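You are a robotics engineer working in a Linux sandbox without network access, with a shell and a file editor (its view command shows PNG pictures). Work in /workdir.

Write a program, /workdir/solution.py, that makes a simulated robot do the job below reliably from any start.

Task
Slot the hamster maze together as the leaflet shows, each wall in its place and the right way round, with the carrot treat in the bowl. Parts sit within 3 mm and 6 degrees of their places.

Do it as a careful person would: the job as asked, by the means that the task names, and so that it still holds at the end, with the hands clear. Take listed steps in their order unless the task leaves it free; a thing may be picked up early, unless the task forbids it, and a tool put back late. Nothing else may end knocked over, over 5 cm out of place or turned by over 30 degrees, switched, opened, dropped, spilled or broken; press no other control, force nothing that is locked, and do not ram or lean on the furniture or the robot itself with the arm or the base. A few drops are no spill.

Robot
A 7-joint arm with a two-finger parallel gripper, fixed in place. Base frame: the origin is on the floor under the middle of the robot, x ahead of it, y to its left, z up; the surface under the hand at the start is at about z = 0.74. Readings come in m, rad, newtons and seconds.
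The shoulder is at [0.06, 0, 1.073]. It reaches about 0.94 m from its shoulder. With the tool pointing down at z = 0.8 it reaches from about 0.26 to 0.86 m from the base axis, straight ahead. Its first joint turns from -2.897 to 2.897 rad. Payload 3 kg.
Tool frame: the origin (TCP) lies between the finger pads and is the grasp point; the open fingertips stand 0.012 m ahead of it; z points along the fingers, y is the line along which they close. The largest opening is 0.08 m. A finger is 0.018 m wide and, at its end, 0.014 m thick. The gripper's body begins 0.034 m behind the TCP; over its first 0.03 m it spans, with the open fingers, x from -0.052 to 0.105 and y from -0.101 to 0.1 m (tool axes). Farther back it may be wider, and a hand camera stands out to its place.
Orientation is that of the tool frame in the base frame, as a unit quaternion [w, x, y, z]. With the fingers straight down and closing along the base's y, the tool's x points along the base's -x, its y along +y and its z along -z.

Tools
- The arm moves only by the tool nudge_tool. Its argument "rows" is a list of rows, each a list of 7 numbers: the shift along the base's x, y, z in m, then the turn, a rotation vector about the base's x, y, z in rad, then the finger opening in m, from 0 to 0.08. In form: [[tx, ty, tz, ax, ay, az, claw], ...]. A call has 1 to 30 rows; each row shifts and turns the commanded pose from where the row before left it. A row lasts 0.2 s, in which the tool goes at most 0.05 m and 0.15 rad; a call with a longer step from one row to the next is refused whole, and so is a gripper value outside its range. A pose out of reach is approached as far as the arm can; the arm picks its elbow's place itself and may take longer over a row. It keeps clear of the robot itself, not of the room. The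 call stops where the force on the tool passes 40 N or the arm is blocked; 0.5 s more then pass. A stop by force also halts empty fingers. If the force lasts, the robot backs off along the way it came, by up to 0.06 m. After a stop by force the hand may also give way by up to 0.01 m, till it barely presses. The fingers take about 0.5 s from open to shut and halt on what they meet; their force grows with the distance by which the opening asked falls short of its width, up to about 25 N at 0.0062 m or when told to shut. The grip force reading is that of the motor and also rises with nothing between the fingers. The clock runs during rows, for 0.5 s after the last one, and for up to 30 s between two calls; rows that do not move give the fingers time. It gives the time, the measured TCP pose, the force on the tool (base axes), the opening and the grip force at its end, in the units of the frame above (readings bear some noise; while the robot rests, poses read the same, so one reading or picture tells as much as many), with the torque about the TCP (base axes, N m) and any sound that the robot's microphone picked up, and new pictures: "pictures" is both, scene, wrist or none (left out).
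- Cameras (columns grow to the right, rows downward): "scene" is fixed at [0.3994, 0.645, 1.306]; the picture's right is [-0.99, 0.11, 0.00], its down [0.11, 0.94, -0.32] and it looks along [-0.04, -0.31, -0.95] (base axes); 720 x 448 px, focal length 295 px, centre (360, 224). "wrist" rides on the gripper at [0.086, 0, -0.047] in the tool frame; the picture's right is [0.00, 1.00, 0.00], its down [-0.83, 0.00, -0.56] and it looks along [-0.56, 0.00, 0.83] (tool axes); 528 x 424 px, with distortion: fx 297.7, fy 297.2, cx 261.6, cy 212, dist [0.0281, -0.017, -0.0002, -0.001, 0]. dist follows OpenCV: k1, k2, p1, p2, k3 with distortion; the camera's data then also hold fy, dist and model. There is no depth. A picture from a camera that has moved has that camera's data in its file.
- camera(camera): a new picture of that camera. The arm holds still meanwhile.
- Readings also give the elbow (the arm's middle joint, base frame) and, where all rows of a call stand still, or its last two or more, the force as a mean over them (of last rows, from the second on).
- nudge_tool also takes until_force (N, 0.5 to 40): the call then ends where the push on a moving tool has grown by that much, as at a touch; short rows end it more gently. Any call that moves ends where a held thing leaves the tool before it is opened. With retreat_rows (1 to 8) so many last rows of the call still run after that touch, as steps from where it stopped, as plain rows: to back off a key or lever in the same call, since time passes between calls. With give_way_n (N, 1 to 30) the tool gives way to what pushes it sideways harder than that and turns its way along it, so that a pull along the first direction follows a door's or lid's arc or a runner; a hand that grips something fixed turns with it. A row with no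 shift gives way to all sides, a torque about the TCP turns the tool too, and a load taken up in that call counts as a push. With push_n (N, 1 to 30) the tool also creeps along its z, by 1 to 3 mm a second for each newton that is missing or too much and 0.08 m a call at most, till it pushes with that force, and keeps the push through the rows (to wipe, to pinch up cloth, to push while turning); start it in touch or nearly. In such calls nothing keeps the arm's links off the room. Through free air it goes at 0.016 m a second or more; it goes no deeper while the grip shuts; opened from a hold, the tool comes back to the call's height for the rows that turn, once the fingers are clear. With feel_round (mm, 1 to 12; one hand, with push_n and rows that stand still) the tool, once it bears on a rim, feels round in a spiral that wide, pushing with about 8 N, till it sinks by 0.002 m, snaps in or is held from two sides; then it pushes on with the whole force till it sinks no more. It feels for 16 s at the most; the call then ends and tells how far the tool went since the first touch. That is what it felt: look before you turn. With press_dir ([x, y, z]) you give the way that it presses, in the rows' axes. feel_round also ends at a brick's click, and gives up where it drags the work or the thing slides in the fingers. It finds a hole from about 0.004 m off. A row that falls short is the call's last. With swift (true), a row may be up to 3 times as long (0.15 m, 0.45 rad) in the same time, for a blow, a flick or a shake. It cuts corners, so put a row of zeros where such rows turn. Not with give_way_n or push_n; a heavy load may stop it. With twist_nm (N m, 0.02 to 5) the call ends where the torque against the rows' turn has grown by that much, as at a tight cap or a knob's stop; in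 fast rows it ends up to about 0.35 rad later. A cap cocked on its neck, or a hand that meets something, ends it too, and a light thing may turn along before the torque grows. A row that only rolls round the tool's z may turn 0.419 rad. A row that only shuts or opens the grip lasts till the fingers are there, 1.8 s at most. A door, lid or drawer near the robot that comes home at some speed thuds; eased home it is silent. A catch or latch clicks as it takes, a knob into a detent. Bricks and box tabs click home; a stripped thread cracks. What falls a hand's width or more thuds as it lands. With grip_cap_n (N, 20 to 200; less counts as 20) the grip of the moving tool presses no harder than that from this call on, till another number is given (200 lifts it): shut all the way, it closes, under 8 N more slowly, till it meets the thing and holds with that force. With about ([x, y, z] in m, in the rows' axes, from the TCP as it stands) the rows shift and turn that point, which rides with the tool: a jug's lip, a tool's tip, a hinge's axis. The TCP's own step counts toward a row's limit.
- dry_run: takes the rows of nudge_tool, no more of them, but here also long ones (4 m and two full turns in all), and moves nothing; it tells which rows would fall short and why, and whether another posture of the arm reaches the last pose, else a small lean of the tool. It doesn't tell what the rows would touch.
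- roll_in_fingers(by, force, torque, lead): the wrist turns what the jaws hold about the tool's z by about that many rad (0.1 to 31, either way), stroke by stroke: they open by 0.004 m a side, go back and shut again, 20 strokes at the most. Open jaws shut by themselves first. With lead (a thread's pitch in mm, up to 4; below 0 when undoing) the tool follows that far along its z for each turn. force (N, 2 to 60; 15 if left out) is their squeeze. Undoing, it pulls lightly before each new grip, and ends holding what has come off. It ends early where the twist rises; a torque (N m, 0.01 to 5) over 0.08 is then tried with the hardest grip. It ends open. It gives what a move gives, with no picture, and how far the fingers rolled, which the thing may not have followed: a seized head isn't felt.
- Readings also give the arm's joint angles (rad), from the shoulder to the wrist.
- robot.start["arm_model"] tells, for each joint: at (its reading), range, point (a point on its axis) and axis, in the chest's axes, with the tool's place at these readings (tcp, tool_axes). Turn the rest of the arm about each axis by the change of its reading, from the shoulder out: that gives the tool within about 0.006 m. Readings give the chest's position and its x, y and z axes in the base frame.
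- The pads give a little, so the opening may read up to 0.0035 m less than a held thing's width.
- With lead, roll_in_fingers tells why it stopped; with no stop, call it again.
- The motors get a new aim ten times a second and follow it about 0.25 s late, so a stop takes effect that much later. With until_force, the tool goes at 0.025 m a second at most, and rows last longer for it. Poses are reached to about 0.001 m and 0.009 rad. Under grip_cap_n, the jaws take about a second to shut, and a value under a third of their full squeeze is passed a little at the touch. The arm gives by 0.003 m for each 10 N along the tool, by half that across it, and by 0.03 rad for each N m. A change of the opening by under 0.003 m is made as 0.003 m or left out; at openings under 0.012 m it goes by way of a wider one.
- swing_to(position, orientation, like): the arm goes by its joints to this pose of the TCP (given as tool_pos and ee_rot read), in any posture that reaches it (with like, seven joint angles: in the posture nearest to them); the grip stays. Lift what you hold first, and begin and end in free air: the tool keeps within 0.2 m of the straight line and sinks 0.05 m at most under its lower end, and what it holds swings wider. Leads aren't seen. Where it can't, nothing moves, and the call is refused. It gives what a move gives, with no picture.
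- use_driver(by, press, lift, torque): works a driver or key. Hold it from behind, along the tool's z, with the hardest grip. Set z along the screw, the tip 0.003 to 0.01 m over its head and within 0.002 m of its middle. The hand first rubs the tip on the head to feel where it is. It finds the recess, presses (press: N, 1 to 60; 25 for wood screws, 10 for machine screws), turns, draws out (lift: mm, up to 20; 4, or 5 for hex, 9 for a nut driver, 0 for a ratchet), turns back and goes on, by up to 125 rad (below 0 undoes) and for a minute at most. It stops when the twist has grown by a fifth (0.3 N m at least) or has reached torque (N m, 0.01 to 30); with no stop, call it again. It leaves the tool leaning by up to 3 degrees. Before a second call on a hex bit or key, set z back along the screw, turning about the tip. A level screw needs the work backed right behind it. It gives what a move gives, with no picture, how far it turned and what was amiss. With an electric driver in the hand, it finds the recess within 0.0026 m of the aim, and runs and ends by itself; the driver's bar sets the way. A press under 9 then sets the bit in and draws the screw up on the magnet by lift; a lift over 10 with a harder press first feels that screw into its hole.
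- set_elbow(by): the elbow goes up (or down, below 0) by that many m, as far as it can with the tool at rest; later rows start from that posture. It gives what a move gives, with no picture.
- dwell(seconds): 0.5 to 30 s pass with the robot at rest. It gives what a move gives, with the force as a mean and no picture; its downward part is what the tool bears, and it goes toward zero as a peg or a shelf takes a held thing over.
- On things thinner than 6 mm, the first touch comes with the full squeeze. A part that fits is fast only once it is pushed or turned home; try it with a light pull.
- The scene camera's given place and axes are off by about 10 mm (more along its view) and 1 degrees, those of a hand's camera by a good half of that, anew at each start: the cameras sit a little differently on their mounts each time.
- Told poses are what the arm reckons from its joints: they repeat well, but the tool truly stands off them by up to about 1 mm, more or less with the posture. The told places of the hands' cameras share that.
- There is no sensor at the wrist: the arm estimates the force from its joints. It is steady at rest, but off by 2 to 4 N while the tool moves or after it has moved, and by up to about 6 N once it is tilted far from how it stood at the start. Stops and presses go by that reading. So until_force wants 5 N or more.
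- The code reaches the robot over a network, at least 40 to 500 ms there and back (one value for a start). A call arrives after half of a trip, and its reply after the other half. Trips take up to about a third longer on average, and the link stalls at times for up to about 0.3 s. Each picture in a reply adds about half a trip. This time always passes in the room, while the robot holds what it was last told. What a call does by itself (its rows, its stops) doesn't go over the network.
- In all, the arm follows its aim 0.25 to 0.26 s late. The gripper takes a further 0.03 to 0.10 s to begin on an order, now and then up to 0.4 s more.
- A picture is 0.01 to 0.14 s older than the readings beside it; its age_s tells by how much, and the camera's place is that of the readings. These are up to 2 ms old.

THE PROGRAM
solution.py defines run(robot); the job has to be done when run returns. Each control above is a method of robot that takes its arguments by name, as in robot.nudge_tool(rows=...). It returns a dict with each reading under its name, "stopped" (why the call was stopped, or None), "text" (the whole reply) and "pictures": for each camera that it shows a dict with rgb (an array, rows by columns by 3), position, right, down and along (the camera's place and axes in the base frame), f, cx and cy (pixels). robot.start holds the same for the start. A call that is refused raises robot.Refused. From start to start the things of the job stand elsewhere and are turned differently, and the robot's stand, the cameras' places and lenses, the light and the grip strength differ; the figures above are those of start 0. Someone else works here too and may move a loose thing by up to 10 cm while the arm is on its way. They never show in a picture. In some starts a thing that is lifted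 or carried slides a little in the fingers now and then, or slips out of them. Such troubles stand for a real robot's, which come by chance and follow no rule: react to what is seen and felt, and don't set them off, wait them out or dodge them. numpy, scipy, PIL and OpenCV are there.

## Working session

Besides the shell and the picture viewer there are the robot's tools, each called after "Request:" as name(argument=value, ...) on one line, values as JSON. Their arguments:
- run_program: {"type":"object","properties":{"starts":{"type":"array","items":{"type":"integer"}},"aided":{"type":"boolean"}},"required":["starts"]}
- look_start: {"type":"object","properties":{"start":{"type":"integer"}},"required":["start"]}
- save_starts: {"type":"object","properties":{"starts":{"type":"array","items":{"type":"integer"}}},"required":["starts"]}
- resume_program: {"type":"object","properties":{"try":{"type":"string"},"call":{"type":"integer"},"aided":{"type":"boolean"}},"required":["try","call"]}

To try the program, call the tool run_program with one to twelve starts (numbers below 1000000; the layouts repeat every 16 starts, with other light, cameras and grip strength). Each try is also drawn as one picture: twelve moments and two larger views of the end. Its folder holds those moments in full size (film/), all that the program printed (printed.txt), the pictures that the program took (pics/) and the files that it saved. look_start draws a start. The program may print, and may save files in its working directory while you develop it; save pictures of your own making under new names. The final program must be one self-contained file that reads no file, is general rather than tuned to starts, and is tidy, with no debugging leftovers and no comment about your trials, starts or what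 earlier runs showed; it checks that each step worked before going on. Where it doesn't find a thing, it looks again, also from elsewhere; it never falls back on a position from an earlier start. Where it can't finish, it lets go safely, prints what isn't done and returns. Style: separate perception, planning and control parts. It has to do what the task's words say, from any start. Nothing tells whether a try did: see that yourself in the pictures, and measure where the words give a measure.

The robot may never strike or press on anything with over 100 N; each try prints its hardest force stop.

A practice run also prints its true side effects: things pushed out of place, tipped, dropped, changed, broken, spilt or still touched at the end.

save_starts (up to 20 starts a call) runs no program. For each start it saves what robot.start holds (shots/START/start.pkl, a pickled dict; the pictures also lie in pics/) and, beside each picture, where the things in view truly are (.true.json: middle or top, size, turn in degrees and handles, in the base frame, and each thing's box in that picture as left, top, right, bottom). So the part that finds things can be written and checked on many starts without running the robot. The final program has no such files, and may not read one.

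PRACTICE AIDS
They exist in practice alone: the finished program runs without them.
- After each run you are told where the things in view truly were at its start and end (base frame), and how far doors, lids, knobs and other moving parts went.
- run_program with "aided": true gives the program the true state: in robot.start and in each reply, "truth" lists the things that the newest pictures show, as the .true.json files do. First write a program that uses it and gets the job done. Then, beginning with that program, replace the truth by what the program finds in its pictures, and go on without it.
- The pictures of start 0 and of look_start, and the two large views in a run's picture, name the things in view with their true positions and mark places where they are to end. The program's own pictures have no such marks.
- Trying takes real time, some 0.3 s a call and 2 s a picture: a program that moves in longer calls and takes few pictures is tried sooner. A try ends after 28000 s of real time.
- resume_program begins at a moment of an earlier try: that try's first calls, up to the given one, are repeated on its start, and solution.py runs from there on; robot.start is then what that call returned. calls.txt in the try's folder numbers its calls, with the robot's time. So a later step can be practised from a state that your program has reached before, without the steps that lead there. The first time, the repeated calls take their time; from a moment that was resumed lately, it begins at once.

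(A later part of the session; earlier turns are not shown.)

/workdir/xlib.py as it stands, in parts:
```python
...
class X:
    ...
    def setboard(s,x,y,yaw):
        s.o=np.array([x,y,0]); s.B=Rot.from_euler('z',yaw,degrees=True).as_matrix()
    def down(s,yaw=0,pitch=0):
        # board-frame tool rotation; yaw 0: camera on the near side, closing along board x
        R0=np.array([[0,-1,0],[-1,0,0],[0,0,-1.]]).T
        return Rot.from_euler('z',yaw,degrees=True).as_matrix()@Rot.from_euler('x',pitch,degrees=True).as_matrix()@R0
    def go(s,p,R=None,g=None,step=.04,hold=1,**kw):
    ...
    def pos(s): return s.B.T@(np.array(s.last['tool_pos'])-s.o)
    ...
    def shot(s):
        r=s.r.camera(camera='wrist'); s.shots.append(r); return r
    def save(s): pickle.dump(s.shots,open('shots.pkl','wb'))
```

```bash
cd /workdir
python - <<'E'
from geo import *
import json
from PIL import Image
S=pickle.load(open('runs/005_start13/shots.pkl','rb'))
ims=[s['pictures']['wrist']['rgb'][::-1,::-1] for s in S]
Image.fromarray(np.vstack([np.hstack([ims[4*r+k] for k in range(4)]) for r in range(2)])).save('v/b.png')
rel={'green long wall':(-.303,.011),'red cross wall':(.32,.016),'maze floor':(0,0),'blue long wall':(-.303,-.039)}
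for i in [16, 17, 18, 19, 20, 21, 22, 29, 36, 52, 1003, 1012, 50001, 50004]:
    s=pickle.load(open(f'shots/{i}/start.pkl','rb'))
    t=json.load(open(f'shots/{i}/pics/000_scene.true.json'))['things']
    t2=json.load(open(f'shots/{i}/pics/000_wrist.true.json'))['things']
    seen={(x['name'],tuple(x['centre'])) for x in t}
    t+= [x for x in t2 if (x['name'],tuple(x['centre'])) not in seen]
    b=[x for x in t if x['name'] in rel][0]
    a=np.radians(b['yaw']);R=np.array([[np.cos(a),np.sin(a)],[-np.sin(a),np.cos(a)]])
    c=np.array(b['centre'][:2])-R.T@rel[b['name']]
    print(i,i%16,s['tool_pos'],b['yaw'],'base',R@(-c),[(x['name'][:6],R@(np.array(x['centre'][:2])-c),x['tilt']) for x in t if x['name'] in('treat bowl','carrot treat')])
E
```

```text
16 0 [0.4615, 0.2393, 0.9977] -45.0 base [-0.1269 -0.6134] [('treat ', array([-0.1715, -0.1714]), 0), ('carrot', array([ 0.1198, -0.1431]), 0)]
17 1 [0.4454, 0.118, 1.055] -45.0 base [-0.1269 -0.7138] [('treat ', array([-0.2252, -0.1969]), 0), ('carrot', array([ 0.1906, -0.1686]), 0)]
18 2 [0.32, -0.3059, 1.0882] -90.0 base [-0.127 -0.564] [('treat ', array([-0.156, -0.195]), 0), ('carrot', array([ 0.156, -0.161]), 0)]
19 3 [0.1625, 0.4131, 1.0016] -45.0 base [-0.1771 -0.6636] [('treat ', array([-0.2111, -0.1898]), 27), ('carrot', array([ 0.2401, -0.1983]), 0)]
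20 4 [0.2577, 0.3876, 1.0673] -45.0 base [-0.2768 -0.6643] [('treat ', array([-0.1722, -0.1283]), 0), ('carrot', array([ 0.1623, -0.0668]), 0)]
21 5 [0.3334, 0.4499, 1.0696] -45.0 base [-0.2273 -0.6643] [('treat ', array([-0.2351, -0.1955]), 21), ('carrot', array([ 0.1835, -0.1714]), 0)]
22 6 [0.3558, 0.3298, 1.0695] -45.0 base [-0.2273 -0.6643] [('treat ', array([-0.2471, -0.1962]), 19), ('carrot', array([ 0.1552, -0.1672]), 0)]
29 13 [0.374, -0.1346, 1.0022] -90.0 base [-0.077 -0.614] [('treat ', array([-0.246, -0.132]), 0), ('carrot', array([ 0.118, -0.196]), 0)]
36 4 [0.4769, 0.0903, 1.0092] -45.0 base [-0.2768 -0.6643] [('treat ', array([-0.1722, -0.1283]), 0), ('carrot', array([ 0.1623, -0.0668]), 0)]
52 4 [0.4705, -0.0013, 1.0452] -45.0 base [-0.2768 -0.6643] [('treat ', array([-0.1722, -0.1283]), 0), ('carrot', array([ 0.1623, -0.0668]), 0)]
1003 11 [0.0498, 0.4324, 0.9981] -45.0 base [-0.1269 -0.6134] [('treat ', array([-0.2521, -0.1262]), 0)]
1012 4 [0.4708, -0.117, 1.0215] -45.0 base [-0.2768 -0.6643] [('treat ', array([-0.1722, -0.1283]), 0), ('carrot', array([ 0.1623, -0.0668]), 0)]
50001 1 [0.5417, 0.0687, 1.0573] -45.0 base [-0.1269 -0.7138] [('treat ', array([-0.2252, -0.1969]), 0), ('carrot', array([ 0.1906, -0.1686]), 0)]
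50004 4 [0.3572, 0.3285, 1.0256] -45.0 base [-0.2768 -0.6643] [('treat ', array([-0.1722, -0.1283]), 0), ('carrot', array([ 0.1623, -0.0668]), 0)]
```

View /workdir/v/b.png

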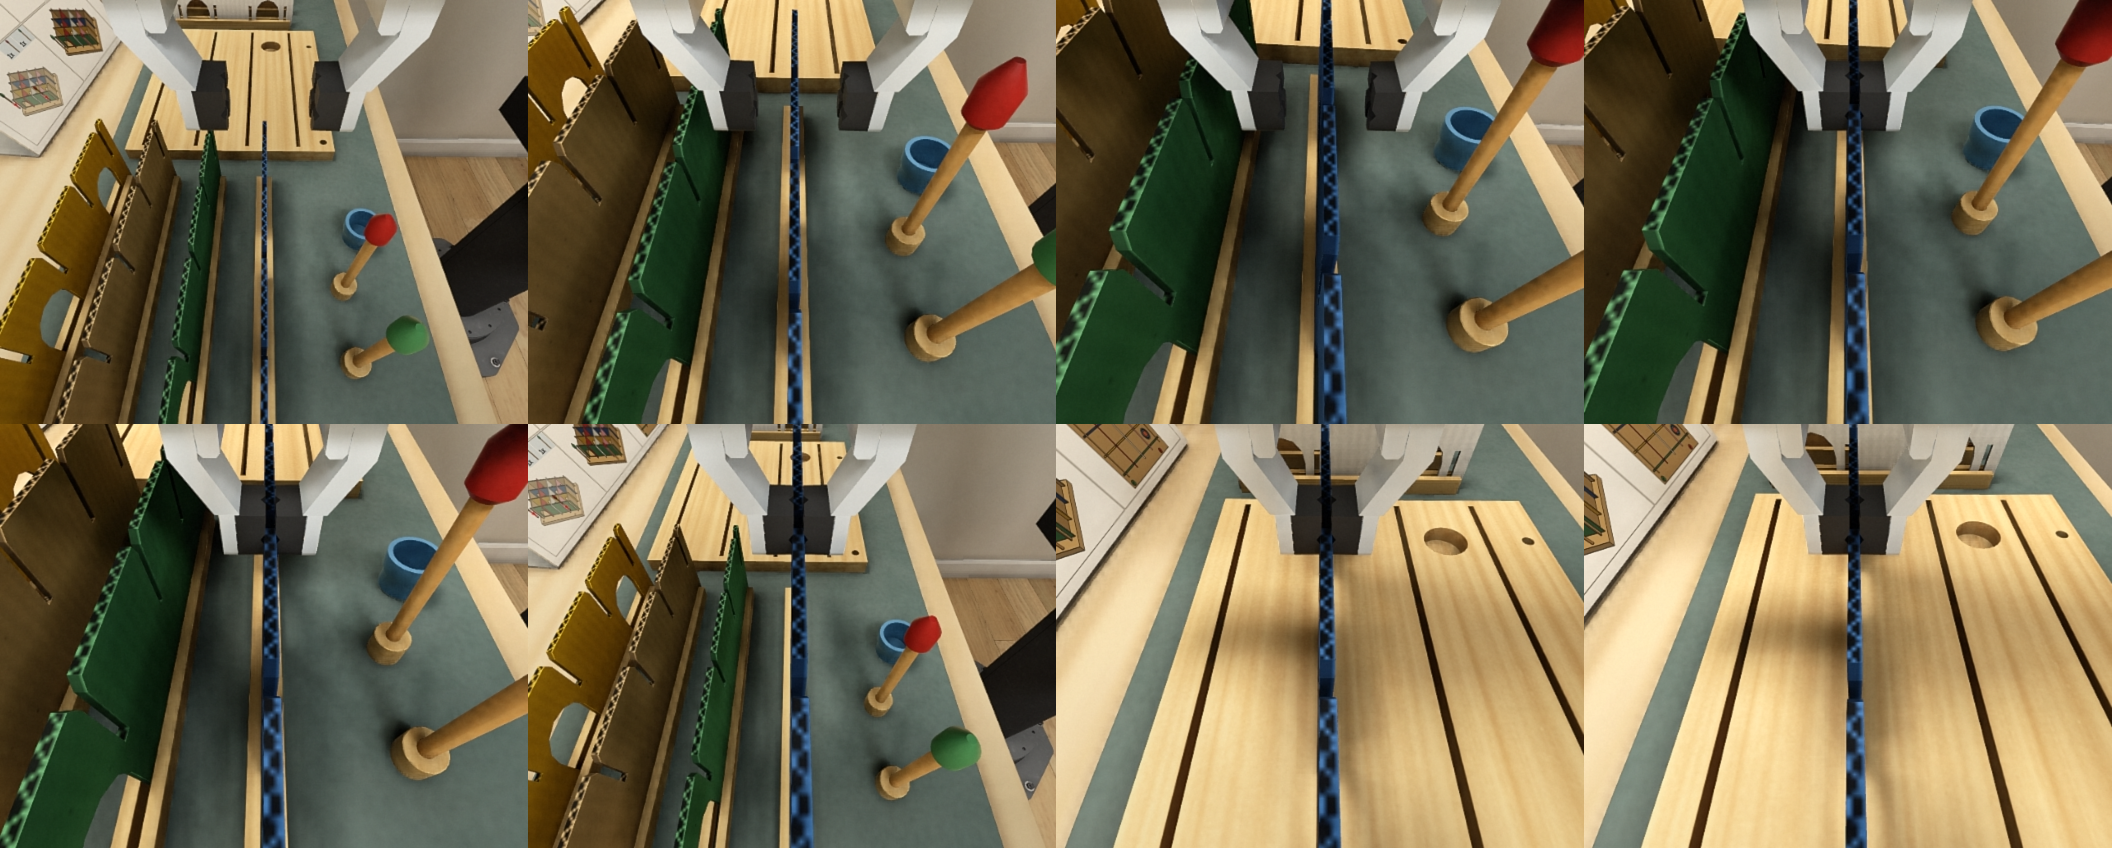

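```bash
cd /workdir
cat xlib.py > solution.py; cat >> solution.py <<'E'
def run(robot):
    np.set_printoptions(suppress=True)
    x=X(robot); x.rep=lambda p=None:None
    b=[t for t in robot.start['truth'] if t['name']=='green long wall'][0]
    c=np.array(b['centre'])-Rot.from_euler('z',b['yaw'],degrees=True).apply([-.303,.011,0])
    x.setboard(c[0],c[1],b['yaw']); print(c,b['yaw'])
    def look(t,R,d):
        x.go(np.array(t)-R@(np.array([.086,0,-.047])+d*np.array([-.45,0,.89])),R); x.shot()
    x.go([-.05,-.05,1.0],x.down())
    for yaw,pitch,d in ((0,0,.3),(0,-30,.26),(0,12,.22),(-45,-10,.24),(-90,0,.24),(-90,-30,.24),(-90,0,.16),(0,0,.17),(45,-10,.24),(90,0,.24),(90,-25,.24)):
        look([0,-.02,.765],x.down(yaw,pitch),d)
    x.go([0,-.05,.97],x.down())
    for t in ([-.22,-.15,.75],[.17,-.15,.75]):
        look(t,x.down(0,-10),.3)
        look(t,x.down(0,-25),.22)
    x.save()
    if b['yaw']!=-90: return
    x.go([-.3,-.16,.95],x.down(-90),g=0.0)
    def probe(px,py,tx,ty):
        x.go([px+tx,py-ty,.89],x.down(-90)); x.go([px+tx,py-ty,.845])
        l=x.r.nudge_tool(rows=[[0,0,-.004,0,0,0,0]]*17,until_force=5); x.last=l
        print('probe',tx,ty,round((.87-x.pos()[2])*1000,1),np.round(l['contact_force'],1),l['stopped'])
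        x.p=np.array(l['tool_pos']); x.go([px+tx,py-ty,.89]); x.p=np.array(x.last['tool_pos'])
    for tx,ty in ((-.02,.05),(-.028,.05),(-.036,.05),(-.045,.05),(-.03,0),(-.045,0),(-.04,.09)):
        probe(-.36,-.109,tx,ty)
    for tx,ty in ((.1,0),(.115,0),(.13,0),(.1,.025),(.1,.04)):
        probe(-.3,-.109,tx,ty)
    print(x.last['text'])
E
```

```text
(no output)
```

Request:
run_program(starts=[18,3,4], aided=true)

```text
start 18: the program ran to its end; ended at 125 s after 81 calls; force stops 1, the hardest at 40 N; side effects: none; picture: runs/007_start18/film.png
truly, at the start (base frame, m): green long wall middle [0.575, 0.176, 0.79], turned -90.0 degrees; yellow long wall middle [0.675, 0.176, 0.79], turned -90.0 degrees; blue long wall middle [0.525, 0.176, 0.79], turned -90.0 degrees; brown long wall middle [0.625, 0.176, 0.79], turned -90.0 degrees; brown cross wall middle [0.58, -0.357, 0.784], turned -90.0 degrees; red cross wall middle [0.58, -0.447, 0.784], turned -90.0 degrees; white cross wall middle [0.58, -0.312, 0.784], turned -90.0 degrees; pink cross wall middle [0.58, -0.402, 0.784], turned -90.0 degrees; brown cross wall middle [0.58, -0.492, 0.784], turned -90.0 degrees; green marker post middle [0.455, 0.233, 0.809], turned -90.0 degrees; red marker post middle [0.455, 0.173, 0.809], turned -90.0 degrees; treat bowl middle [0.369, 0.029, 0.753], turned -140.0 degrees; carrot treat middle [0.403, -0.283, 0.756], turned -6.0 degrees; maze floor middle [0.564, -0.127, 0.757], turned -90.0 degrees
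truly, at the end (base frame, m): green long wall middle [0.575, 0.176, 0.79], turned -90.0 degrees; yellow long wall middle [0.675, 0.176, 0.79], turned -90.0 degrees; blue long wall middle [0.526, 0.176, 0.79], turned -90.0 degrees; brown long wall middle [0.625, 0.176, 0.79], turned -90.0 degrees; brown cross wall middle [0.58, -0.357, 0.784], turned -90.0 degrees; red cross wall middle [0.58, -0.447, 0.784], turned -90.0 degrees; white cross wall middle [0.58, -0.312, 0.784], turned -90.0 degrees; pink cross wall middle [0.58, -0.402, 0.784], turned -90.0 degrees; brown cross wall middle [0.58, -0.492, 0.784], turned -90.0 degrees; red marker post middle [0.455, 0.173, 0.809], turned -90.0 degrees; treat bowl middle [0.369, 0.029, 0.753], turned -140.0 degrees; carrot treat middle [0.403, -0.283, 0.756], turned -6.0 degrees; hamster maze work board middle [0.55, -0.107, 0.752], turned -90.0 degrees; maze floor middle [0.564, -0.127, 0.757], turned -90.0 degrees
[ 0.564 -0.127  0.79 ] -90.0
probe -0.02 0.05 44.3 [0.6 2.  2.2] stopped in row 7: the force on the tool changed by as much as was asked; the commanded pose now lies on the row's line, as far along as the tool got
probe -0.028 0.05 92.2 [-0.1 -0.1  0.9] None
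probe -0.036 0.05 92.8 [0.7 0.5 1.2] None
probe -0.045 0.05 92.6 [-0.3  1.   1.3] None
probe -0.03 0 44.7 [0.  0.4 1.5] stopped in row 7: the force on the tool changed by as much as was asked; the commanded pose now lies on the row's line, as far along as the tool got
probe -0.045 0 44.6 [-0.7  1.   2.5] stopped in row 7: the force on the tool changed by as much as was asked; the commanded pose now lies on the row's line, as far along as the tool got
probe -0.04 0.09 93.6 [-0.2  0.8  0.9] None
probe 0.1 0 61.4 [0.1 0.2 2.7] stopped in row 11: the force on the tool changed by as much as was asked; the commanded pose now lies on the row's line, as far along as the tool got
probe 0.115 0 73.0 [-0.7  0.   1.7] stopped in row 14: the force on the tool changed by as much as was asked; the commanded pose now lies on the row's line, as far along as the tool got
probe 0.13 0 73.0 [-0.6 -0.1  3. ] stopped in row 14: the force on the tool changed by as much as was asked; the commanded pose now lies on the row's line, as far along as the tool got
probe 0.1 0.025 77.2 [-0.7  1.   0.9] stopped in row 15: the force on the tool passed its limit at 40 N (the readings are from after the stop); the commanded pose is now the measured one
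probe 0.1 0.04 93.2 [-0.4  0.2  1.8] None
clock: 124.7
tool_pos: [0.4147, 0.073, 0.8905]
ee_rot: [0.0, 0.708, 0.706, 0.004]
contact_force: [-0.4, 0.8, 0.6]
torque: [-0.15, 0.13, 0.12]
finger_gap: 0.0
grasp_force: 0.1
joint angles: [-2.152, 0.274, 2.26, 2.833, -0.422, 0.518, 2.07]
elbow: [0.094, -0.0641, 1.391]
joints allow a turn about the tool's z of: [0.0, -6.283]
chest position: [-0.0001, -0.0, 1.073]
chest axes: [[1.0, 0.0, 0.0], [0.0, 1.0, 0.0], [0.0, 0.0, 1.0]]
stops so far: 1, the hardest at 40 N

start 3: the program ran to its end; ended at 44 s after 32 calls; force stops 0; side effects: none; picture: runs/007_start3/film.png
truly, at the start (base frame, m): green long wall middle [0.388, 0.566, 0.79], turned -45.0 degrees; yellow long wall middle [0.459, 0.637, 0.79], turned -45.0 degrees; blue long wall middle [0.353, 0.531, 0.79], turned -45.0 degrees; brown long wall middle [0.424, 0.602, 0.79], turned -45.0 degrees; brown cross wall middle [0.769, 0.193, 0.784], turned -45.0 degrees; red cross wall middle [0.832, 0.129, 0.784], turned -45.0 degrees; white cross wall middle [0.737, 0.225, 0.784], turned -45.0 degrees; pink cross wall middle [0.8, 0.161, 0.784], turned -45.0 degrees; brown cross wall middle [0.864, 0.098, 0.784], turned -45.0 degrees; green marker post middle [0.263, 0.522, 0.809], turned -45.0 degrees; red marker post middle [0.305, 0.479, 0.809], turned -45.0 degrees; treat bowl middle [0.311, 0.359, 0.758], turned -20.0 degrees; carrot treat middle [0.624, 0.034, 0.747], turned -176.0 degrees
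truly, at the end (base frame, m): green long wall middle [0.388, 0.566, 0.79], turned -45.0 degrees; yellow long wall middle [0.459, 0.637, 0.79], turned -45.0 degrees; blue long wall middle [0.353, 0.531, 0.79], turned -45.0 degrees; brown long wall middle [0.424, 0.602, 0.79], turned -45.0 degrees; brown cross wall middle [0.769, 0.193, 0.784], turned -45.0 degrees; red cross wall middle [0.832, 0.129, 0.784], turned -45.0 degrees; white cross wall middle [0.737, 0.225, 0.784], turned -45.0 degrees; pink cross wall middle [0.8, 0.161, 0.784], turned -45.0 degrees; brown cross wall middle [0.864, 0.098, 0.784], turned -45.0 degrees; green marker post middle [0.263, 0.522, 0.809], turned -45.0 degrees; red marker post middle [0.305, 0.479, 0.809], turned -45.0 degrees; treat bowl middle [0.311, 0.359, 0.758], turned -20.0 degrees; carrot treat middle [0.624, 0.034, 0.747], turned -176.0 degrees; maze floor middle [0.595, 0.344, 0.757], turned -45.0 degrees; hamster maze work board middle [0.571, 0.349, 0.752], turned -45.0 degrees; leaflet middle [0.786, 0.563, 0.873], turned -45.0 degrees
[0.59447518 0.34396847 0.79      ] -45.0

start 4: the program ran to its end; ended at 39 s after 32 calls; force stops 0; side effects: none; picture: runs/007_start4/film.png
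truly, at the start (base frame, m): green long wall middle [0.459, 0.496, 0.79], turned -45.0 degrees; yellow long wall middle [0.53, 0.566, 0.79], turned -45.0 degrees; blue long wall middle [0.424, 0.46, 0.79], turned -45.0 degrees; brown long wall middle [0.494, 0.531, 0.79], turned -45.0 degrees; brown cross wall middle [0.839, 0.122, 0.784], turned -45.0 degrees; red cross wall middle [0.903, 0.059, 0.784], turned -45.0 degrees; white cross wall middle [0.808, 0.154, 0.784], turned -45.0 degrees; pink cross wall middle [0.871, 0.091, 0.784], turned -45.0 degrees; brown cross wall middle [0.935, 0.027, 0.784], turned -45.0 degrees; green marker post middle [0.334, 0.451, 0.809], turned -45.0 degrees; red marker post middle [0.376, 0.409, 0.809], turned -45.0 degrees; treat bowl middle [0.453, 0.305, 0.762], turned -140.0 degrees; carrot treat middle [0.733, 0.112, 0.756], turned -51.0 degrees; maze floor middle [0.665, 0.274, 0.757], turned -45.0 degrees; hamster maze work board middle [0.641, 0.278, 0.752], turned -45.0 degrees
truly, at the end (base frame, m): green long wall middle [0.459, 0.496, 0.79], turned -45.0 degrees; yellow long wall middle [0.53, 0.566, 0.79], turned -45.0 degrees; blue long wall middle [0.424, 0.46, 0.79], turned -45.0 degrees; brown long wall middle [0.494, 0.531, 0.79], turned -45.0 degrees; brown cross wall middle [0.839, 0.122, 0.784], turned -45.0 degrees; red cross wall middle [0.903, 0.059, 0.784], turned -45.0 degrees; white cross wall middle [0.808, 0.154, 0.784], turned -45.0 degrees; pink cross wall middle [0.871, 0.091, 0.784], turned -45.0 degrees; brown cross wall middle [0.935, 0.027, 0.784], turned -45.0 degrees; green marker post middle [0.334, 0.451, 0.809], turned -45.0 degrees; red marker post middle [0.376, 0.409,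 0.809], turned -45.0 degrees; treat bowl middle [0.453, 0.305, 0.762], turned -140.0 degrees; carrot treat middle [0.733, 0.112, 0.756], turned -51.0 degrees; maze floor middle [0.665, 0.274, 0.757], turned -45.0 degrees; hamster maze work board middle [0.641, 0.278, 0.752], turned -45.0 degrees
[0.66547518 0.27396847 0.79      ] -45.0
```

```bash
cd /workdir
mkdir -p src; cat > src/10_base.py <<'E'
"""Slots the hamster maze together as its leaflet shows.

Parts of this file: the kit's geometry, perception, planning, control, and the job itself.
Lengths are in m. Poses are 4 x 4 matrices. The board frame has its origin in the middle of the
maze floor's top face, x along the grooves (toward the bowl's seat), y toward the leaflet, z up.
"""
from dataclasses import dataclass

import cv2
import numpy as np
from scipy import ndimage
from scipy.optimize import least_squares
from scipy.spatial.transform import Rotation

MM = 0.001
DEG = np.pi / 180
EX, EY, EZ = np.eye(3)


class Trouble(Exception):
    """A step did not work."""


def pose(position=(0, 0, 0), rotvec=(0, 0, 0)):
    result = np.eye(4)
    result[:3, :3] = cv2.Rodrigues(np.asarray(rotvec, float))[0]
    result[:3, 3] = position
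    return result


def inverse(frame):
    result = np.eye(4)
    result[:3, :3] = frame[:3, :3].T
    result[:3, 3] = -frame[:3, :3].T @ frame[:3, 3]
    return result


def apply(frame, points):
    return np.asarray(points, float) @ frame[:3, :3].T + frame[:3, 3]


def shifted(frame, shift):
    return pose(shift) @ frame


def at_height(frame, z):
    return shifted(frame, EZ * (z - frame[2, 3]))


def turned(frame, rotvec, about):
    return pose(about, rotvec) @ pose(-np.asarray(about)) @ frame


def difference(to, start):
    """The shift and the rotation vector that lead from one pose to another."""
    return to[:3, 3] - start[:3, 3], Rotation.from_matrix(to[:3, :3] @ start[:3, :3].T).as_rotvec()


def unit(vectors):
    return vectors / np.maximum(np.linalg.norm(vectors, axis=-1, keepdims=True), 1e-12)


@dataclass
class Box:
    frame: np.ndarray
    half: np.ndarray

    @staticmethod
    def between(low, high, frame=np.eye(4)):
        low, high = np.asarray(low, float), np.asarray(high, float)
        return Box(frame @ pose((low + high) / 2), np.abs(high - low) / 2)

    def distance(self, points):
        """Signed distance of the points from the box."""
        over = np.abs(apply(inverse(self.frame), points)) - self.half
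        return np.linalg.norm(np.maximum(over, 0), axis=-1) + np.minimum(over.max(axis=-1), 0)

    def hides(self, eye, points):
        """Which of the sight lines from the eye to the points pass through the box."""
        back = inverse(self.frame)
        eye = apply(back, eye)
        ray = apply(back, points) - eye + 1e-12
        a, b = (-self.half - eye) / ray, (self.half - eye) / ray
        enter, leave = np.minimum(a, b).max(axis=-1), np.maximum(a, b).min(axis=-1)
        return (enter < leave) & (enter < 1) & (leave > 0)


E
cat > src/20_kit.py <<'E'
# ----------------------------------------------------------------------------------------------
# The kit and the hand
# ----------------------------------------------------------------------------------------------

TABLE_HEIGHT = 0.74
TABLE_Z, BOARD_Z, SEAT_Z = -0.025, -0.016, -0.012
FLOOR_HALF = (0.141, 0.121)
BOARD_LOW, BOARD_HIGH = (-0.440, -0.179), (0.400, 0.151)
GROOVE_Y = (-0.079, -0.019, 0.041, 0.101)
GROOVE_HALF = (0.1333, 0.0022)
BOWL_SEAT, BOWL_SEAT_RADIUS = (0.090, -0.049), 0.0153
POST_HOLES, POST_HOLE_RADIUS = {"green": (-0.126, -0.109), "red": (0.090, -0.109)}, 0.0042


def finger_boxes(tool, gap, margin=0.0):
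    """The fingers, which widen from their pads toward the hand."""
    boxes = []
    for side in (-1, 1):
        for outer, half_width, back, front in ((0.015, 0.009, -0.008, 0.012), (0.021, 0.0105, -0.018, -0.008),
                                               (0.028, 0.0105, -0.045, -0.018)):
            boxes.append(Box.between((-half_width - margin, side * (gap / 2 - margin), back - margin),
                                     (half_width + margin, side * (gap / 2 + outer + margin), front + margin), tool))
    return boxes


E
cat > src/30_see.py <<'E'
# ----------------------------------------------------------------------------------------------
# Perception
# ----------------------------------------------------------------------------------------------

class Picture:
    """A picture with its lens, and the told poses of its camera and of the tool (base frame)."""

    def __init__(self, reply, camera):
        data = reply["pictures"][camera]
        self.rgb = np.asarray(data["rgb"], np.float32)
        self.size = np.array(self.rgb.shape[1::-1])
        self.focal = np.array([data["f"], data.get("fy", data["f"])], float)
        self.centre = np.array([data["cx"], data["cy"]], float)
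        self.dist = np.array(data.get("dist", np.zeros(5)), float)
        axes = Rotation.from_matrix(np.array([data["right"], data["down"], data["along"]]).T)
        self.told = pose(data["position"], axes.as_rotvec())
        self.tool = tool_pose(reply)
        self.gap = reply["finger_gap"]

    def project(self, eye, points):
        """Pixels of the points, for the camera pose `eye` given in the points' frame."""
        local = apply(inverse(eye), points)
        depth = np.maximum(local[..., 2], 1e-4)
        x, y = local[..., 0] / depth, local[..., 1] / depth
        r2 = np.minimum(x * x + y * y, 2.0)
        k1, k2, p1, p2, k3 = self.dist
        gain = 1 + r2 * (k1 + r2 * (k2 + r2 * k3))
        flat = np.stack([x * gain + 2 * p1 * x * y + p2 * (r2 + 2 * x * x),
                         y * gain + 2 * p2 * x * y + p1 * (r2 + 2 * y * y)], axis=-1)
        return np.where(x[..., None] ** 2 + y[..., None] ** 2 < 9, flat * self.focal + self.centre, -1e4)

    def rays(self, eye, pixels):
        flat = (np.asarray(pixels, float).reshape(-1, 1, 2) - self.centre) / self.focal
        flat = cv2.undistortPoints(flat, np.eye(3), self.dist).reshape(-1, 2)
        return unit(np.c_[flat, np.ones(len(flat))]) @ eye[:3, :3].T

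    def on_level(self, eye, pixels, z):
        rays = self.rays(eye, pixels)
        return eye[:3, 3] + rays * ((z - eye[2, 3]) / np.minimum(rays[:, 2:], -1e-3))

    def contains(self, pixels, border=0):
        return np.all((pixels >= border) & (pixels <= self.size - 1 - border), axis=-1)


def tool_pose(reply):
    w, x, y, z = reply["ee_rot"]
    return pose(reply["tool_pos"], Rotation.from_quat([x, y, z, w]).as_rotvec())


def sample(image, pixels):
    """Interpolated values of an image at a 2-D array of pixels."""
    pixels = pixels.astype(np.float32)
    return cv2.remap(image, pixels[..., 0], pixels[..., 1], cv2.INTER_CUBIC, borderMode=cv2.BORDER_REPLICATE)


def hidden(boxes, eye, points):
    result = np.zeros(np.shape(points)[:-1], bool)
    for box in boxes:
        result |= box.hides(eye[:3, 3], points)
    return result


@dataclass
class Outline:
    """Points on edges, each with the edge's direction and the way toward its stronger side."""
    points: np.ndarray
    along: np.ndarray
    toward: np.ndarray

    @staticmethod
    def line(start, end, toward, count):
        start, end = np.asarray(start, float), np.asarray(end, float)
        points = start + np.outer((np.arange(count) + 0.5) / count, end - start)
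        return Outline(points, np.tile(unit(end - start), (count, 1)), np.tile(toward, (count, 1)))

    @staticmethod
    def circle(centre, radius, count, outward=1):
        angle = np.arange(count) * 2 * np.pi / count
        radial = np.c_[np.cos(angle), np.sin(angle), np.zeros(count)]
        return Outline(np.asarray(centre) + radius * radial, np.cross(EZ, radial), outward * radial)

    @staticmethod
    def join(parts):
        return Outline(*(np.vstack([getattr(p, name) for p in parts]) for name in ("points", "along", "toward")))

    def only(self, keep):
        return Outline(self.points[keep], self.along[keep], self.toward[keep])


class Edges:
    """Where the edges of an outline are found in a picture, within `reach` pixels of where they are expected."""

    STEP = 0.5

    def __init__(self, picture, image, eye, outline, reach, contrast):
        outline = outline.only(picture.contains(picture.project(eye, outline.points), 4))
        self.picture, self.sought = picture, len(outline.points)
        self.points, self.pixels, self.normals = np.zeros((0, 3)), np.zeros((0, 2)), np.zeros((0, 2))
        if not self.sought:
            return
        pixels = picture.project(eye, outline.points)
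        along = unit(picture.project(eye, outline.points + 1e-4 * outline.along) - pixels)
        normals = along[:, ::-1] * (1, -1)
        side = picture.project(eye, outline.points + 1e-4 * outline.toward) - pixels
        normals *= np.where(np.sum(normals * side, axis=1) < 0, -1, 1)[:, None]
        offsets = np.arange(-reach - 2, reach + 2.01, self.STEP)
        line = pixels[:, None] + offsets[:, None] * normals[:, None]
        profile = np.mean([sample(image, line + k * along[:, None]) for k in (-1, 0, 1)], axis=0)
        slope = ndimage.gaussian_filter1d(profile, 1.2, axis=1, order=1, mode="nearest") / self.STEP
        if slope.ndim == 3:
            slope = np.linalg.norm(slope, axis=2)
        peak = 3 + np.argmax((slope * np.exp(-0.35 * (offsets / reach) ** 2))[:, 3:-3], axis=1)
        before, top, after = (slope[np.arange(len(peak)), peak + k] for k in (-1, 0, 1))
        found = (top > contrast) & (top >= before) & (top >= after)
        offset = offsets[peak] + self.STEP * 0.5 * (after - before) / np.maximum(2 * top - before - after, 1e-9)
        self.points, self.normals = outline.points[found], normals[found]
        self.pixels = (pixels + offset[:, None] * normals)[found]

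    def misses(self, eye):
        """How many pixels the outline lies off the found edges, for a camera pose in the outline's frame."""
        return np.sum((self.picture.project(eye, self.points) - self.pixels) * self.normals, axis=1)

    def share(self, eye, within=1.0):
        return np.sum(np.abs(self.misses(eye)) < within) / max(self.sought, 1)


def robust_fit(misses, start, spread, scale):
    """The parameters that fit the misses (pixels) best, against outliers; each is expected within `spread` of 0."""
    spread = np.asarray(spread, float)

    def residuals(scaled):
        miss = misses(scaled * spread)
        return np.r_[np.sign(miss) * np.sqrt(np.log1p((miss / scale) ** 2)), scaled]

    return least_squares(residuals, np.asarray(start) / spread, method="lm", max_nfev=25 * len(spread)).x * spread


def floor_outline(eye):
    """The edges of the maze floor that stand out against something darker from this camera pose."""
    parts = []
    (hx, hy), (gx, gy) = FLOOR_HALF, GROOVE_HALF
    for side in (-1, 1):
        if side * eye[0, 3] < hx:
            parts.append(Outline.line((side * hx, -hy, 0), (side * hx, hy, 0), -side * EX, 40))
        if side * eye[1, 3] < hy:
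            parts.append(Outline.line((-hx, side * hy, 0), (hx, side * hy, 0), -side * EY, 30))
        for y in GROOVE_Y:
            parts.append(Outline.line((-gx, y + side * gy, 0), (gx, y + side * gy, 0), side * EY, 24))
            parts.append(Outline.line((side * gx, y - gy / 4, 0), (side * gx, y + gy / 4, 0), side * EX, 2))
    parts += [Outline.circle((*hole, 0), POST_HOLE_RADIUS, 10) for hole in POST_HOLES.values()]
    parts.append(Outline.circle((*BOWL_SEAT, 0), BOWL_SEAT_RADIUS, 24))
    return Outline.join(parts)


def floor_edges(picture, eye, blockers, reach):
    outline = floor_outline(eye)
    outline = outline.only(~hidden(blockers, eye, outline.points))
    return Edges(picture, picture.rgb[..., :2].mean(axis=2), eye, outline, reach, 5.0)


def find_board(pictures):
    """A rough pose of the board in the base frame, from its pattern of bare wood and grey-green mat."""
    cell, half = 0.006, 85
    xs, ys = np.arange(-0.8, 1.5, cell), np.arange(-1.4, 1.4, cell)
    grid = np.stack([*np.meshgrid(xs, ys), np.full((len(ys), len(xs)), TABLE_HEIGHT + 0.014)], axis=-1)
    seen = np.zeros(grid.shape[:2], np.float32)
    for picture in pictures:
        red, _, blue = cv2.split(cv2.GaussianBlur(picture.rgb, (0, 0), 1.0))
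        pixels = picture.project(picture.told, grid)
        valid = picture.contains(pixels)
        valid[valid] = ~hidden(finger_boxes(picture.tool, picture.gap, 0.006), picture.told, grid[valid])
        valid = valid.astype(np.float32)
        wood = sample((red - blue) / (red + blue + 60) + 0.15 * np.log(red + 20), pixels) * valid
        around = cv2.GaussianBlur(wood, (0, 0), 8) / (cv2.GaussianBlur(valid, (0, 0), 8) + 1e-3)
        seen += np.clip((wood - around) / 0.08, -1, 1) * valid

    def within(points, low, high, margin=0.0):
        return np.all((points[..., :2] > np.subtract(low, margin)) & (points[..., :2] < np.add(high, margin)), axis=-1)

    steps = np.arange(-half, half + 1) * cell
    patch = np.stack([*np.meshgrid(steps, steps), np.zeros((len(steps),) * 2)], axis=-1)
    middles = grid[half:-half, half:-half, :2]
    best_score, best = -np.inf, None
    for yaw in np.arange(0, 360, 3) * DEG:
        local = apply(pose(rotvec=-yaw * EZ), patch)
        pattern = within(local, BOARD_LOW, BOARD_HIGH, 0.035) - 2.0 * within(local, BOARD_LOW, BOARD_HIGH)
        pattern[(np.abs(local[..., 0]) > 0.17) & (local[..., 1] > -0.08)] = 0
        pattern[within(local, np.negative(FLOOR_HALF), FLOOR_HALF)] = 1
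        score = cv2.matchTemplate(seen, pattern.astype(np.float32), cv2.TM_CCORR)
        row, column = np.unravel_index(np.argmax(score), score.shape)
        if score[row, column] > best_score:
            best_score, best = score[row, column], pose((*middles[row, column], TABLE_HEIGHT - TABLE_Z), yaw * EZ)
    return best


def match_floor(picture, board):
    """Sharpens a rough board pose by the floor's grooves. Returns the pose and how alike they look (up to 1)."""
    cell = 0.0015
    xs, ys = np.arange(-104, 105) * cell, np.arange(-92, 93) * cell
    x, y = np.meshgrid(xs, ys)
    pattern = (np.abs(x) < FLOOR_HALF[0]) & (np.abs(y) < FLOOR_HALF[1])
    for groove in GROOVE_Y:
        pattern &= (np.abs(y - groove) > GROOVE_HALF[1]) | (np.abs(x) > GROOVE_HALF[0])

    def detail(image):
        return cv2.GaussianBlur(image, (0, 0), 1.2) - cv2.GaussianBlur(image, (0, 0), 8)

    pattern, play = detail(pattern.astype(np.float32)), 50
    wide = np.meshgrid(np.arange(-104 - play, 105 + play) * cell, np.arange(-92 - play, 93 + play) * cell)
    grid = np.stack([*wide, np.zeros_like(wide[0])], axis=-1)
    best_score, best = -np.inf, board
    for yaw in np.arange(-10, 10.1, 1.0) * DEG:
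        frame = board @ pose(rotvec=yaw * EZ)
        flat = sample(picture.rgb[..., 0].copy(), picture.project(inverse(frame) @ picture.told, grid))
        _, score, _, (column, row) = cv2.minMaxLoc(cv2.matchTemplate(detail(flat), pattern, cv2.TM_CCOEFF_NORMED))
        if score > best_score:
            best_score, best = score, frame @ pose(((column - play) * cell, (row - play) * cell, 0))
    return best, best_score


class Survey:
    """Where the board stands, and how the wrist camera truly sits on its mount."""

    def __init__(self, pictures, board, blockers):
        def frames(p):
            return board @ pose(p[:3], p[3] * EZ), pose(p[4:7], p[7:10])

        def eyes(p):
            self.board, self.mount_error = frames(p)
            return [self.eye(picture) for picture in pictures]

        fit = np.zeros(11)
        spread = [0.02, 0.02, 0.002, 0.05] + [0.004] * 3 + [0.012] * 3 + [0.3]
        for reach, scale in ((16, 4.0), (8, 2.0), (3, 0.7), (2, 0.5)):
            edges = [floor_edges(picture, eye, blockers + self.fingers(picture), reach)
                     for picture, eye in zip(pictures, eyes(fit))]
            fit = robust_fit(lambda p: np.concatenate([e.misses(eye) - p[10] for e, eye in zip(edges, eyes(p))]),
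                             fit, spread, scale)
        self.quality = min(e.share(eye, 1.5) for e, eye in zip(edges, eyes(fit)))
        self.edge_bias = fit[10]
        mounts = [inverse(picture.tool) @ picture.told for picture in pictures]
        self.mount = pose(np.mean([m[:3, 3] for m in mounts], axis=0),
                          Rotation.from_matrix([m[:3, :3] for m in mounts]).mean().as_rotvec()) @ self.mount_error

    def eye(self, picture):
        """The wrist camera's pose in the board frame, as the arm reckons it."""
        return inverse(self.board) @ picture.told @ self.mount_error

    def fingers(self, picture, margin=0.004):
        return finger_boxes(inverse(self.board) @ picture.tool, picture.gap, margin)


E
cat > build.sh <<'E'
#!/bin/sh
cd /workdir; cat src/[0-9]*.py > solution.py; cp solution.py sol.py
E
chmod +x build.sh; ./build.sh
cat > tl.py <<'E'
import pickle,json,glob,time,sys,numpy as np
from sol import *
from PIL import Image
np.set_printoptions(precision=2,suppress=True,linewidth=170)
LAY={0:(-127,-614,-45),1:(-127,-714,-45),2:(-127,-564,-90),3:(-177,-664,-45),4:(-277,-664,-45),5:(-227,-664,-45),6:(-227,-664,-45),7:(-177,-664,-45),8:(-227,-664,-45),9:(-127,-614,-45),10:(-177,-614,-45),11:(-127,-614,-45),12:(-127,-664,-45),13:(-77,-614,-90),14:(-227,-614,-45),15:(-127,-614,-45)}
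def trueboard(i):
    x,y,a=LAY[i%16]; return pose((0,0,.765),a*DEG*EZ)@pose((-x*MM,-y*MM,0))
def err(T,ref=np.eye(4)):
    d,r=difference(inverse(ref)@T,np.eye(4)); return np.r_[d*1000,r/DEG]
E
python - <<'E'
from tl import *
for d in sorted(glob.glob('shots/*'),key=lambda s:int(s[6:])):
    i=int(d[6:]); s=pickle.load(open(d+'/start.pkl','rb'));t=time.time()
    P=[Picture(s,'scene'),Picture(s,'wrist')]
    print(i,*[err(find_board(p),trueboard(i))[[0,1,5]].round() for p in (P,P[:1],P[1:])],round(time.time()-t,1))
E
```

```text
0 [ 0. -6. -0.] [ 0.  3. -0.] [ 0. -6. -0.] 2.1
1 [ 5.  0. -0.] [-4.  0. -0.] [13.  0. -0.] 2.0
2 [ 1. -8. -0.] [-5. -8. -0.] [ 7. -8. -0.] 1.9
3 [10. -5. -0.] [18. -5. -0.] [ -7. -13.  -0.] 1.9
4 [ 3.  4. -0.] [54. 12. -0.] [ 3. -5. -0.] 1.8
5 [6. 8. 3.] [-193. -972.  -72.] [-2.  8.  3.] 1.8
6 [ 11. -13.  -0.] [ 15. -18.  -0.] [ 6.  8. -0.] 1.8
7 [-7.  4. -0.] [-12.   8.  -0.] [10.  4. -0.] 1.7
8 [ 2. 12. -0.] [ 2. 12. -0.] [ 6. -9. -0.] 1.7
9 [26.  3. -0.] [26.  3. -0.] [ 0.  3. -0.] 1.8
10 [-16.  11.   3.] [-24.  37.  -0.] [ 1. -6. -0.] 1.9
11 [ 5. -2. -0.] [13. -2. -0.] [ 0. -6. -0.] 1.9
12 [ 0. -5. -0.] [ 5. -9. -0.] [ 0. -5. -0.] 1.8
13 [-9. -4. -0.] [-3. -4. -0.] [-15. -10.  -0.] 2.0
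14 [-6. -6. -0.] [-11. -19.  -0.] [ 2. -6. -0.] 2.0
15 [ 9. -6. -0.] [13. -2. -0.] [ 0. -6. -0.] 1.9
16 [ 0.  3. -0.] [-8.  3. -0.] [ 0.  3. -0.] 1.9
17 [ 9. -4. -0.] [ 9. -4. -0.] [ 0. -4. -0.] 1.8
18 [ 1. -2. -0.] [ 1.  4. -0.] [ -5. -14.  -0.] 1.8
19 [18. 12. -0.] [18. 12. -0.] [ 1. -5. -0.] 1.8
20 [ -5. -22.  -0.] [-10. -26.  -0.] [-5. -5. -0.] 1.8
21 [-2.  8. -0.] [-2. 16. -0.] [ 6.  8. -0.] 1.8
22 [-6. -5. -0.] [-15.  -5.  -0.] [ 2. -5. -0.] 1.7
29 [ 3. -4. -0.] [ 3.  2. -0.] [  3. -16.  -0.] 1.8
36 [ 3.  4. -0.] [-1.  8. -0.] [ 7. -9. -0.] 1.8
52 [-1. -1. -0.] [-1. -1. -0.] [ 3. -5. -0.] 1.8
1003 [ 0. -6. -0.] [-4. -2. -0.] [ 0. -6. -0.] 1.8
1012 [20. -5. -0.] [20. -5. -0.] [-5. -5. -0.] 1.8
50001 [-4.  0. -0.] [ 0.  4. -0.] [ 0. -4. -0.] 1.8
50004 [-1.  8. -0.] [-5. 12. -0.] [ 3. -5. -0.] 1.8
```

```bash
cd /workdir; python - <<'E'
from tl import *
bl=[Box.between((-.44,-.045,-.016),(-.168,.116,.068)),Box.between((.18,-.09,-.016),(.37,.12,.056))]
for i in (18,3,4):
    S=pickle.load(open(f'runs/007_start{i}/shots.pkl','rb'))
    P=[Picture(s,'wrist') for s in S[:11]]
    b,sc=match_floor(P[0],trueboard(i)@pose((.03,-.04,0),.06*EZ)); print(i,err(b,trueboard(i)),sc)
    for sub in ([0,1,4,9],[0,1,3,9,10],[2,5,7,10,8],range(11)):
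        t=time.time();sv=Survey([P[k] for k in sub],b,bl)
        print(' board',err(sv.board,trueboard(i))[[0,1,2,5]],'mount',sv.mount[:3,3]*1000,err(sv.mount_error)[3:],round(sv.quality,2),round(sv.edge_bias,2),round(time.time()-t,1))
    for p,s in zip(P,S):
        eye=sv.eye(p); e=floor_edges(p,eye,bl+sv.fingers(p),2); tool=eye@inverse(sv.mount)
        f=lambda q:shifted(turned(eye,q[3:6],tool[:3,3]),q[:3])
        q=robust_fit(lambda q:e.misses(f(q))-q[6],np.zeros(7),[.003]*3+[.01]*3+[.3],.5)
        print('    ',q[:3]*1000,q[3:6]/DEG,round(q[6],2),len(e.points),np.median(np.abs(e.misses(eye)-sv.edge_bias)).round(2),np.median(np.abs(e.misses(f(q))-q[6])).round(2),np.array(s['joint angles']))
E
```

```text
Traceback (most recent call last):
  File "<stdin>", line 5, in <module>
  File "/workdir/sol.py", line 129, in __init__
    self.tool = tool_pose(reply)
                ~~~~~~~~~^^^^^^^
  File "/workdir/sol.py", line 158, in tool_pose
    w, x, y, z = reply["ee_rot"]
                 ~~~~~^^^^^^^^^^
KeyError: 'ee_rot'
```

```bash
cd /workdir
python - <<'E'
from tl import *
M=[]
for d in glob.glob('shots/*'):
    s=pickle.load(open(d+'/start.pkl','rb')); p=Picture(s,'wrist'); M.append(inverse(p.tool)@p.told)
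np.set_printoptions(precision=5)
print(np.mean(M,0),np.std(M,0))
S=pickle.load(open(f'runs/007_start3/shots.pkl','rb')); print({k:v for k,v in S[0].items() if k not in('pictures','truth')})
E
```

```text
[[-0.00012 -0.827   -0.56221  0.08583]
 [ 1.      -0.00007 -0.00012  0.00009]
 [ 0.00006 -0.56221  0.82699 -0.0478 ]
 [ 0.       0.       0.       1.     ]] [[0.00071 0.0007  0.00102 0.00029]
 [0.      0.00076 0.0009  0.00031]
 [0.00094 0.00102 0.0007  0.00018]
 [0.      0.      0.      0.     ]]
{'stopped': None, 'text': 'taken', 'taken': ''}
```

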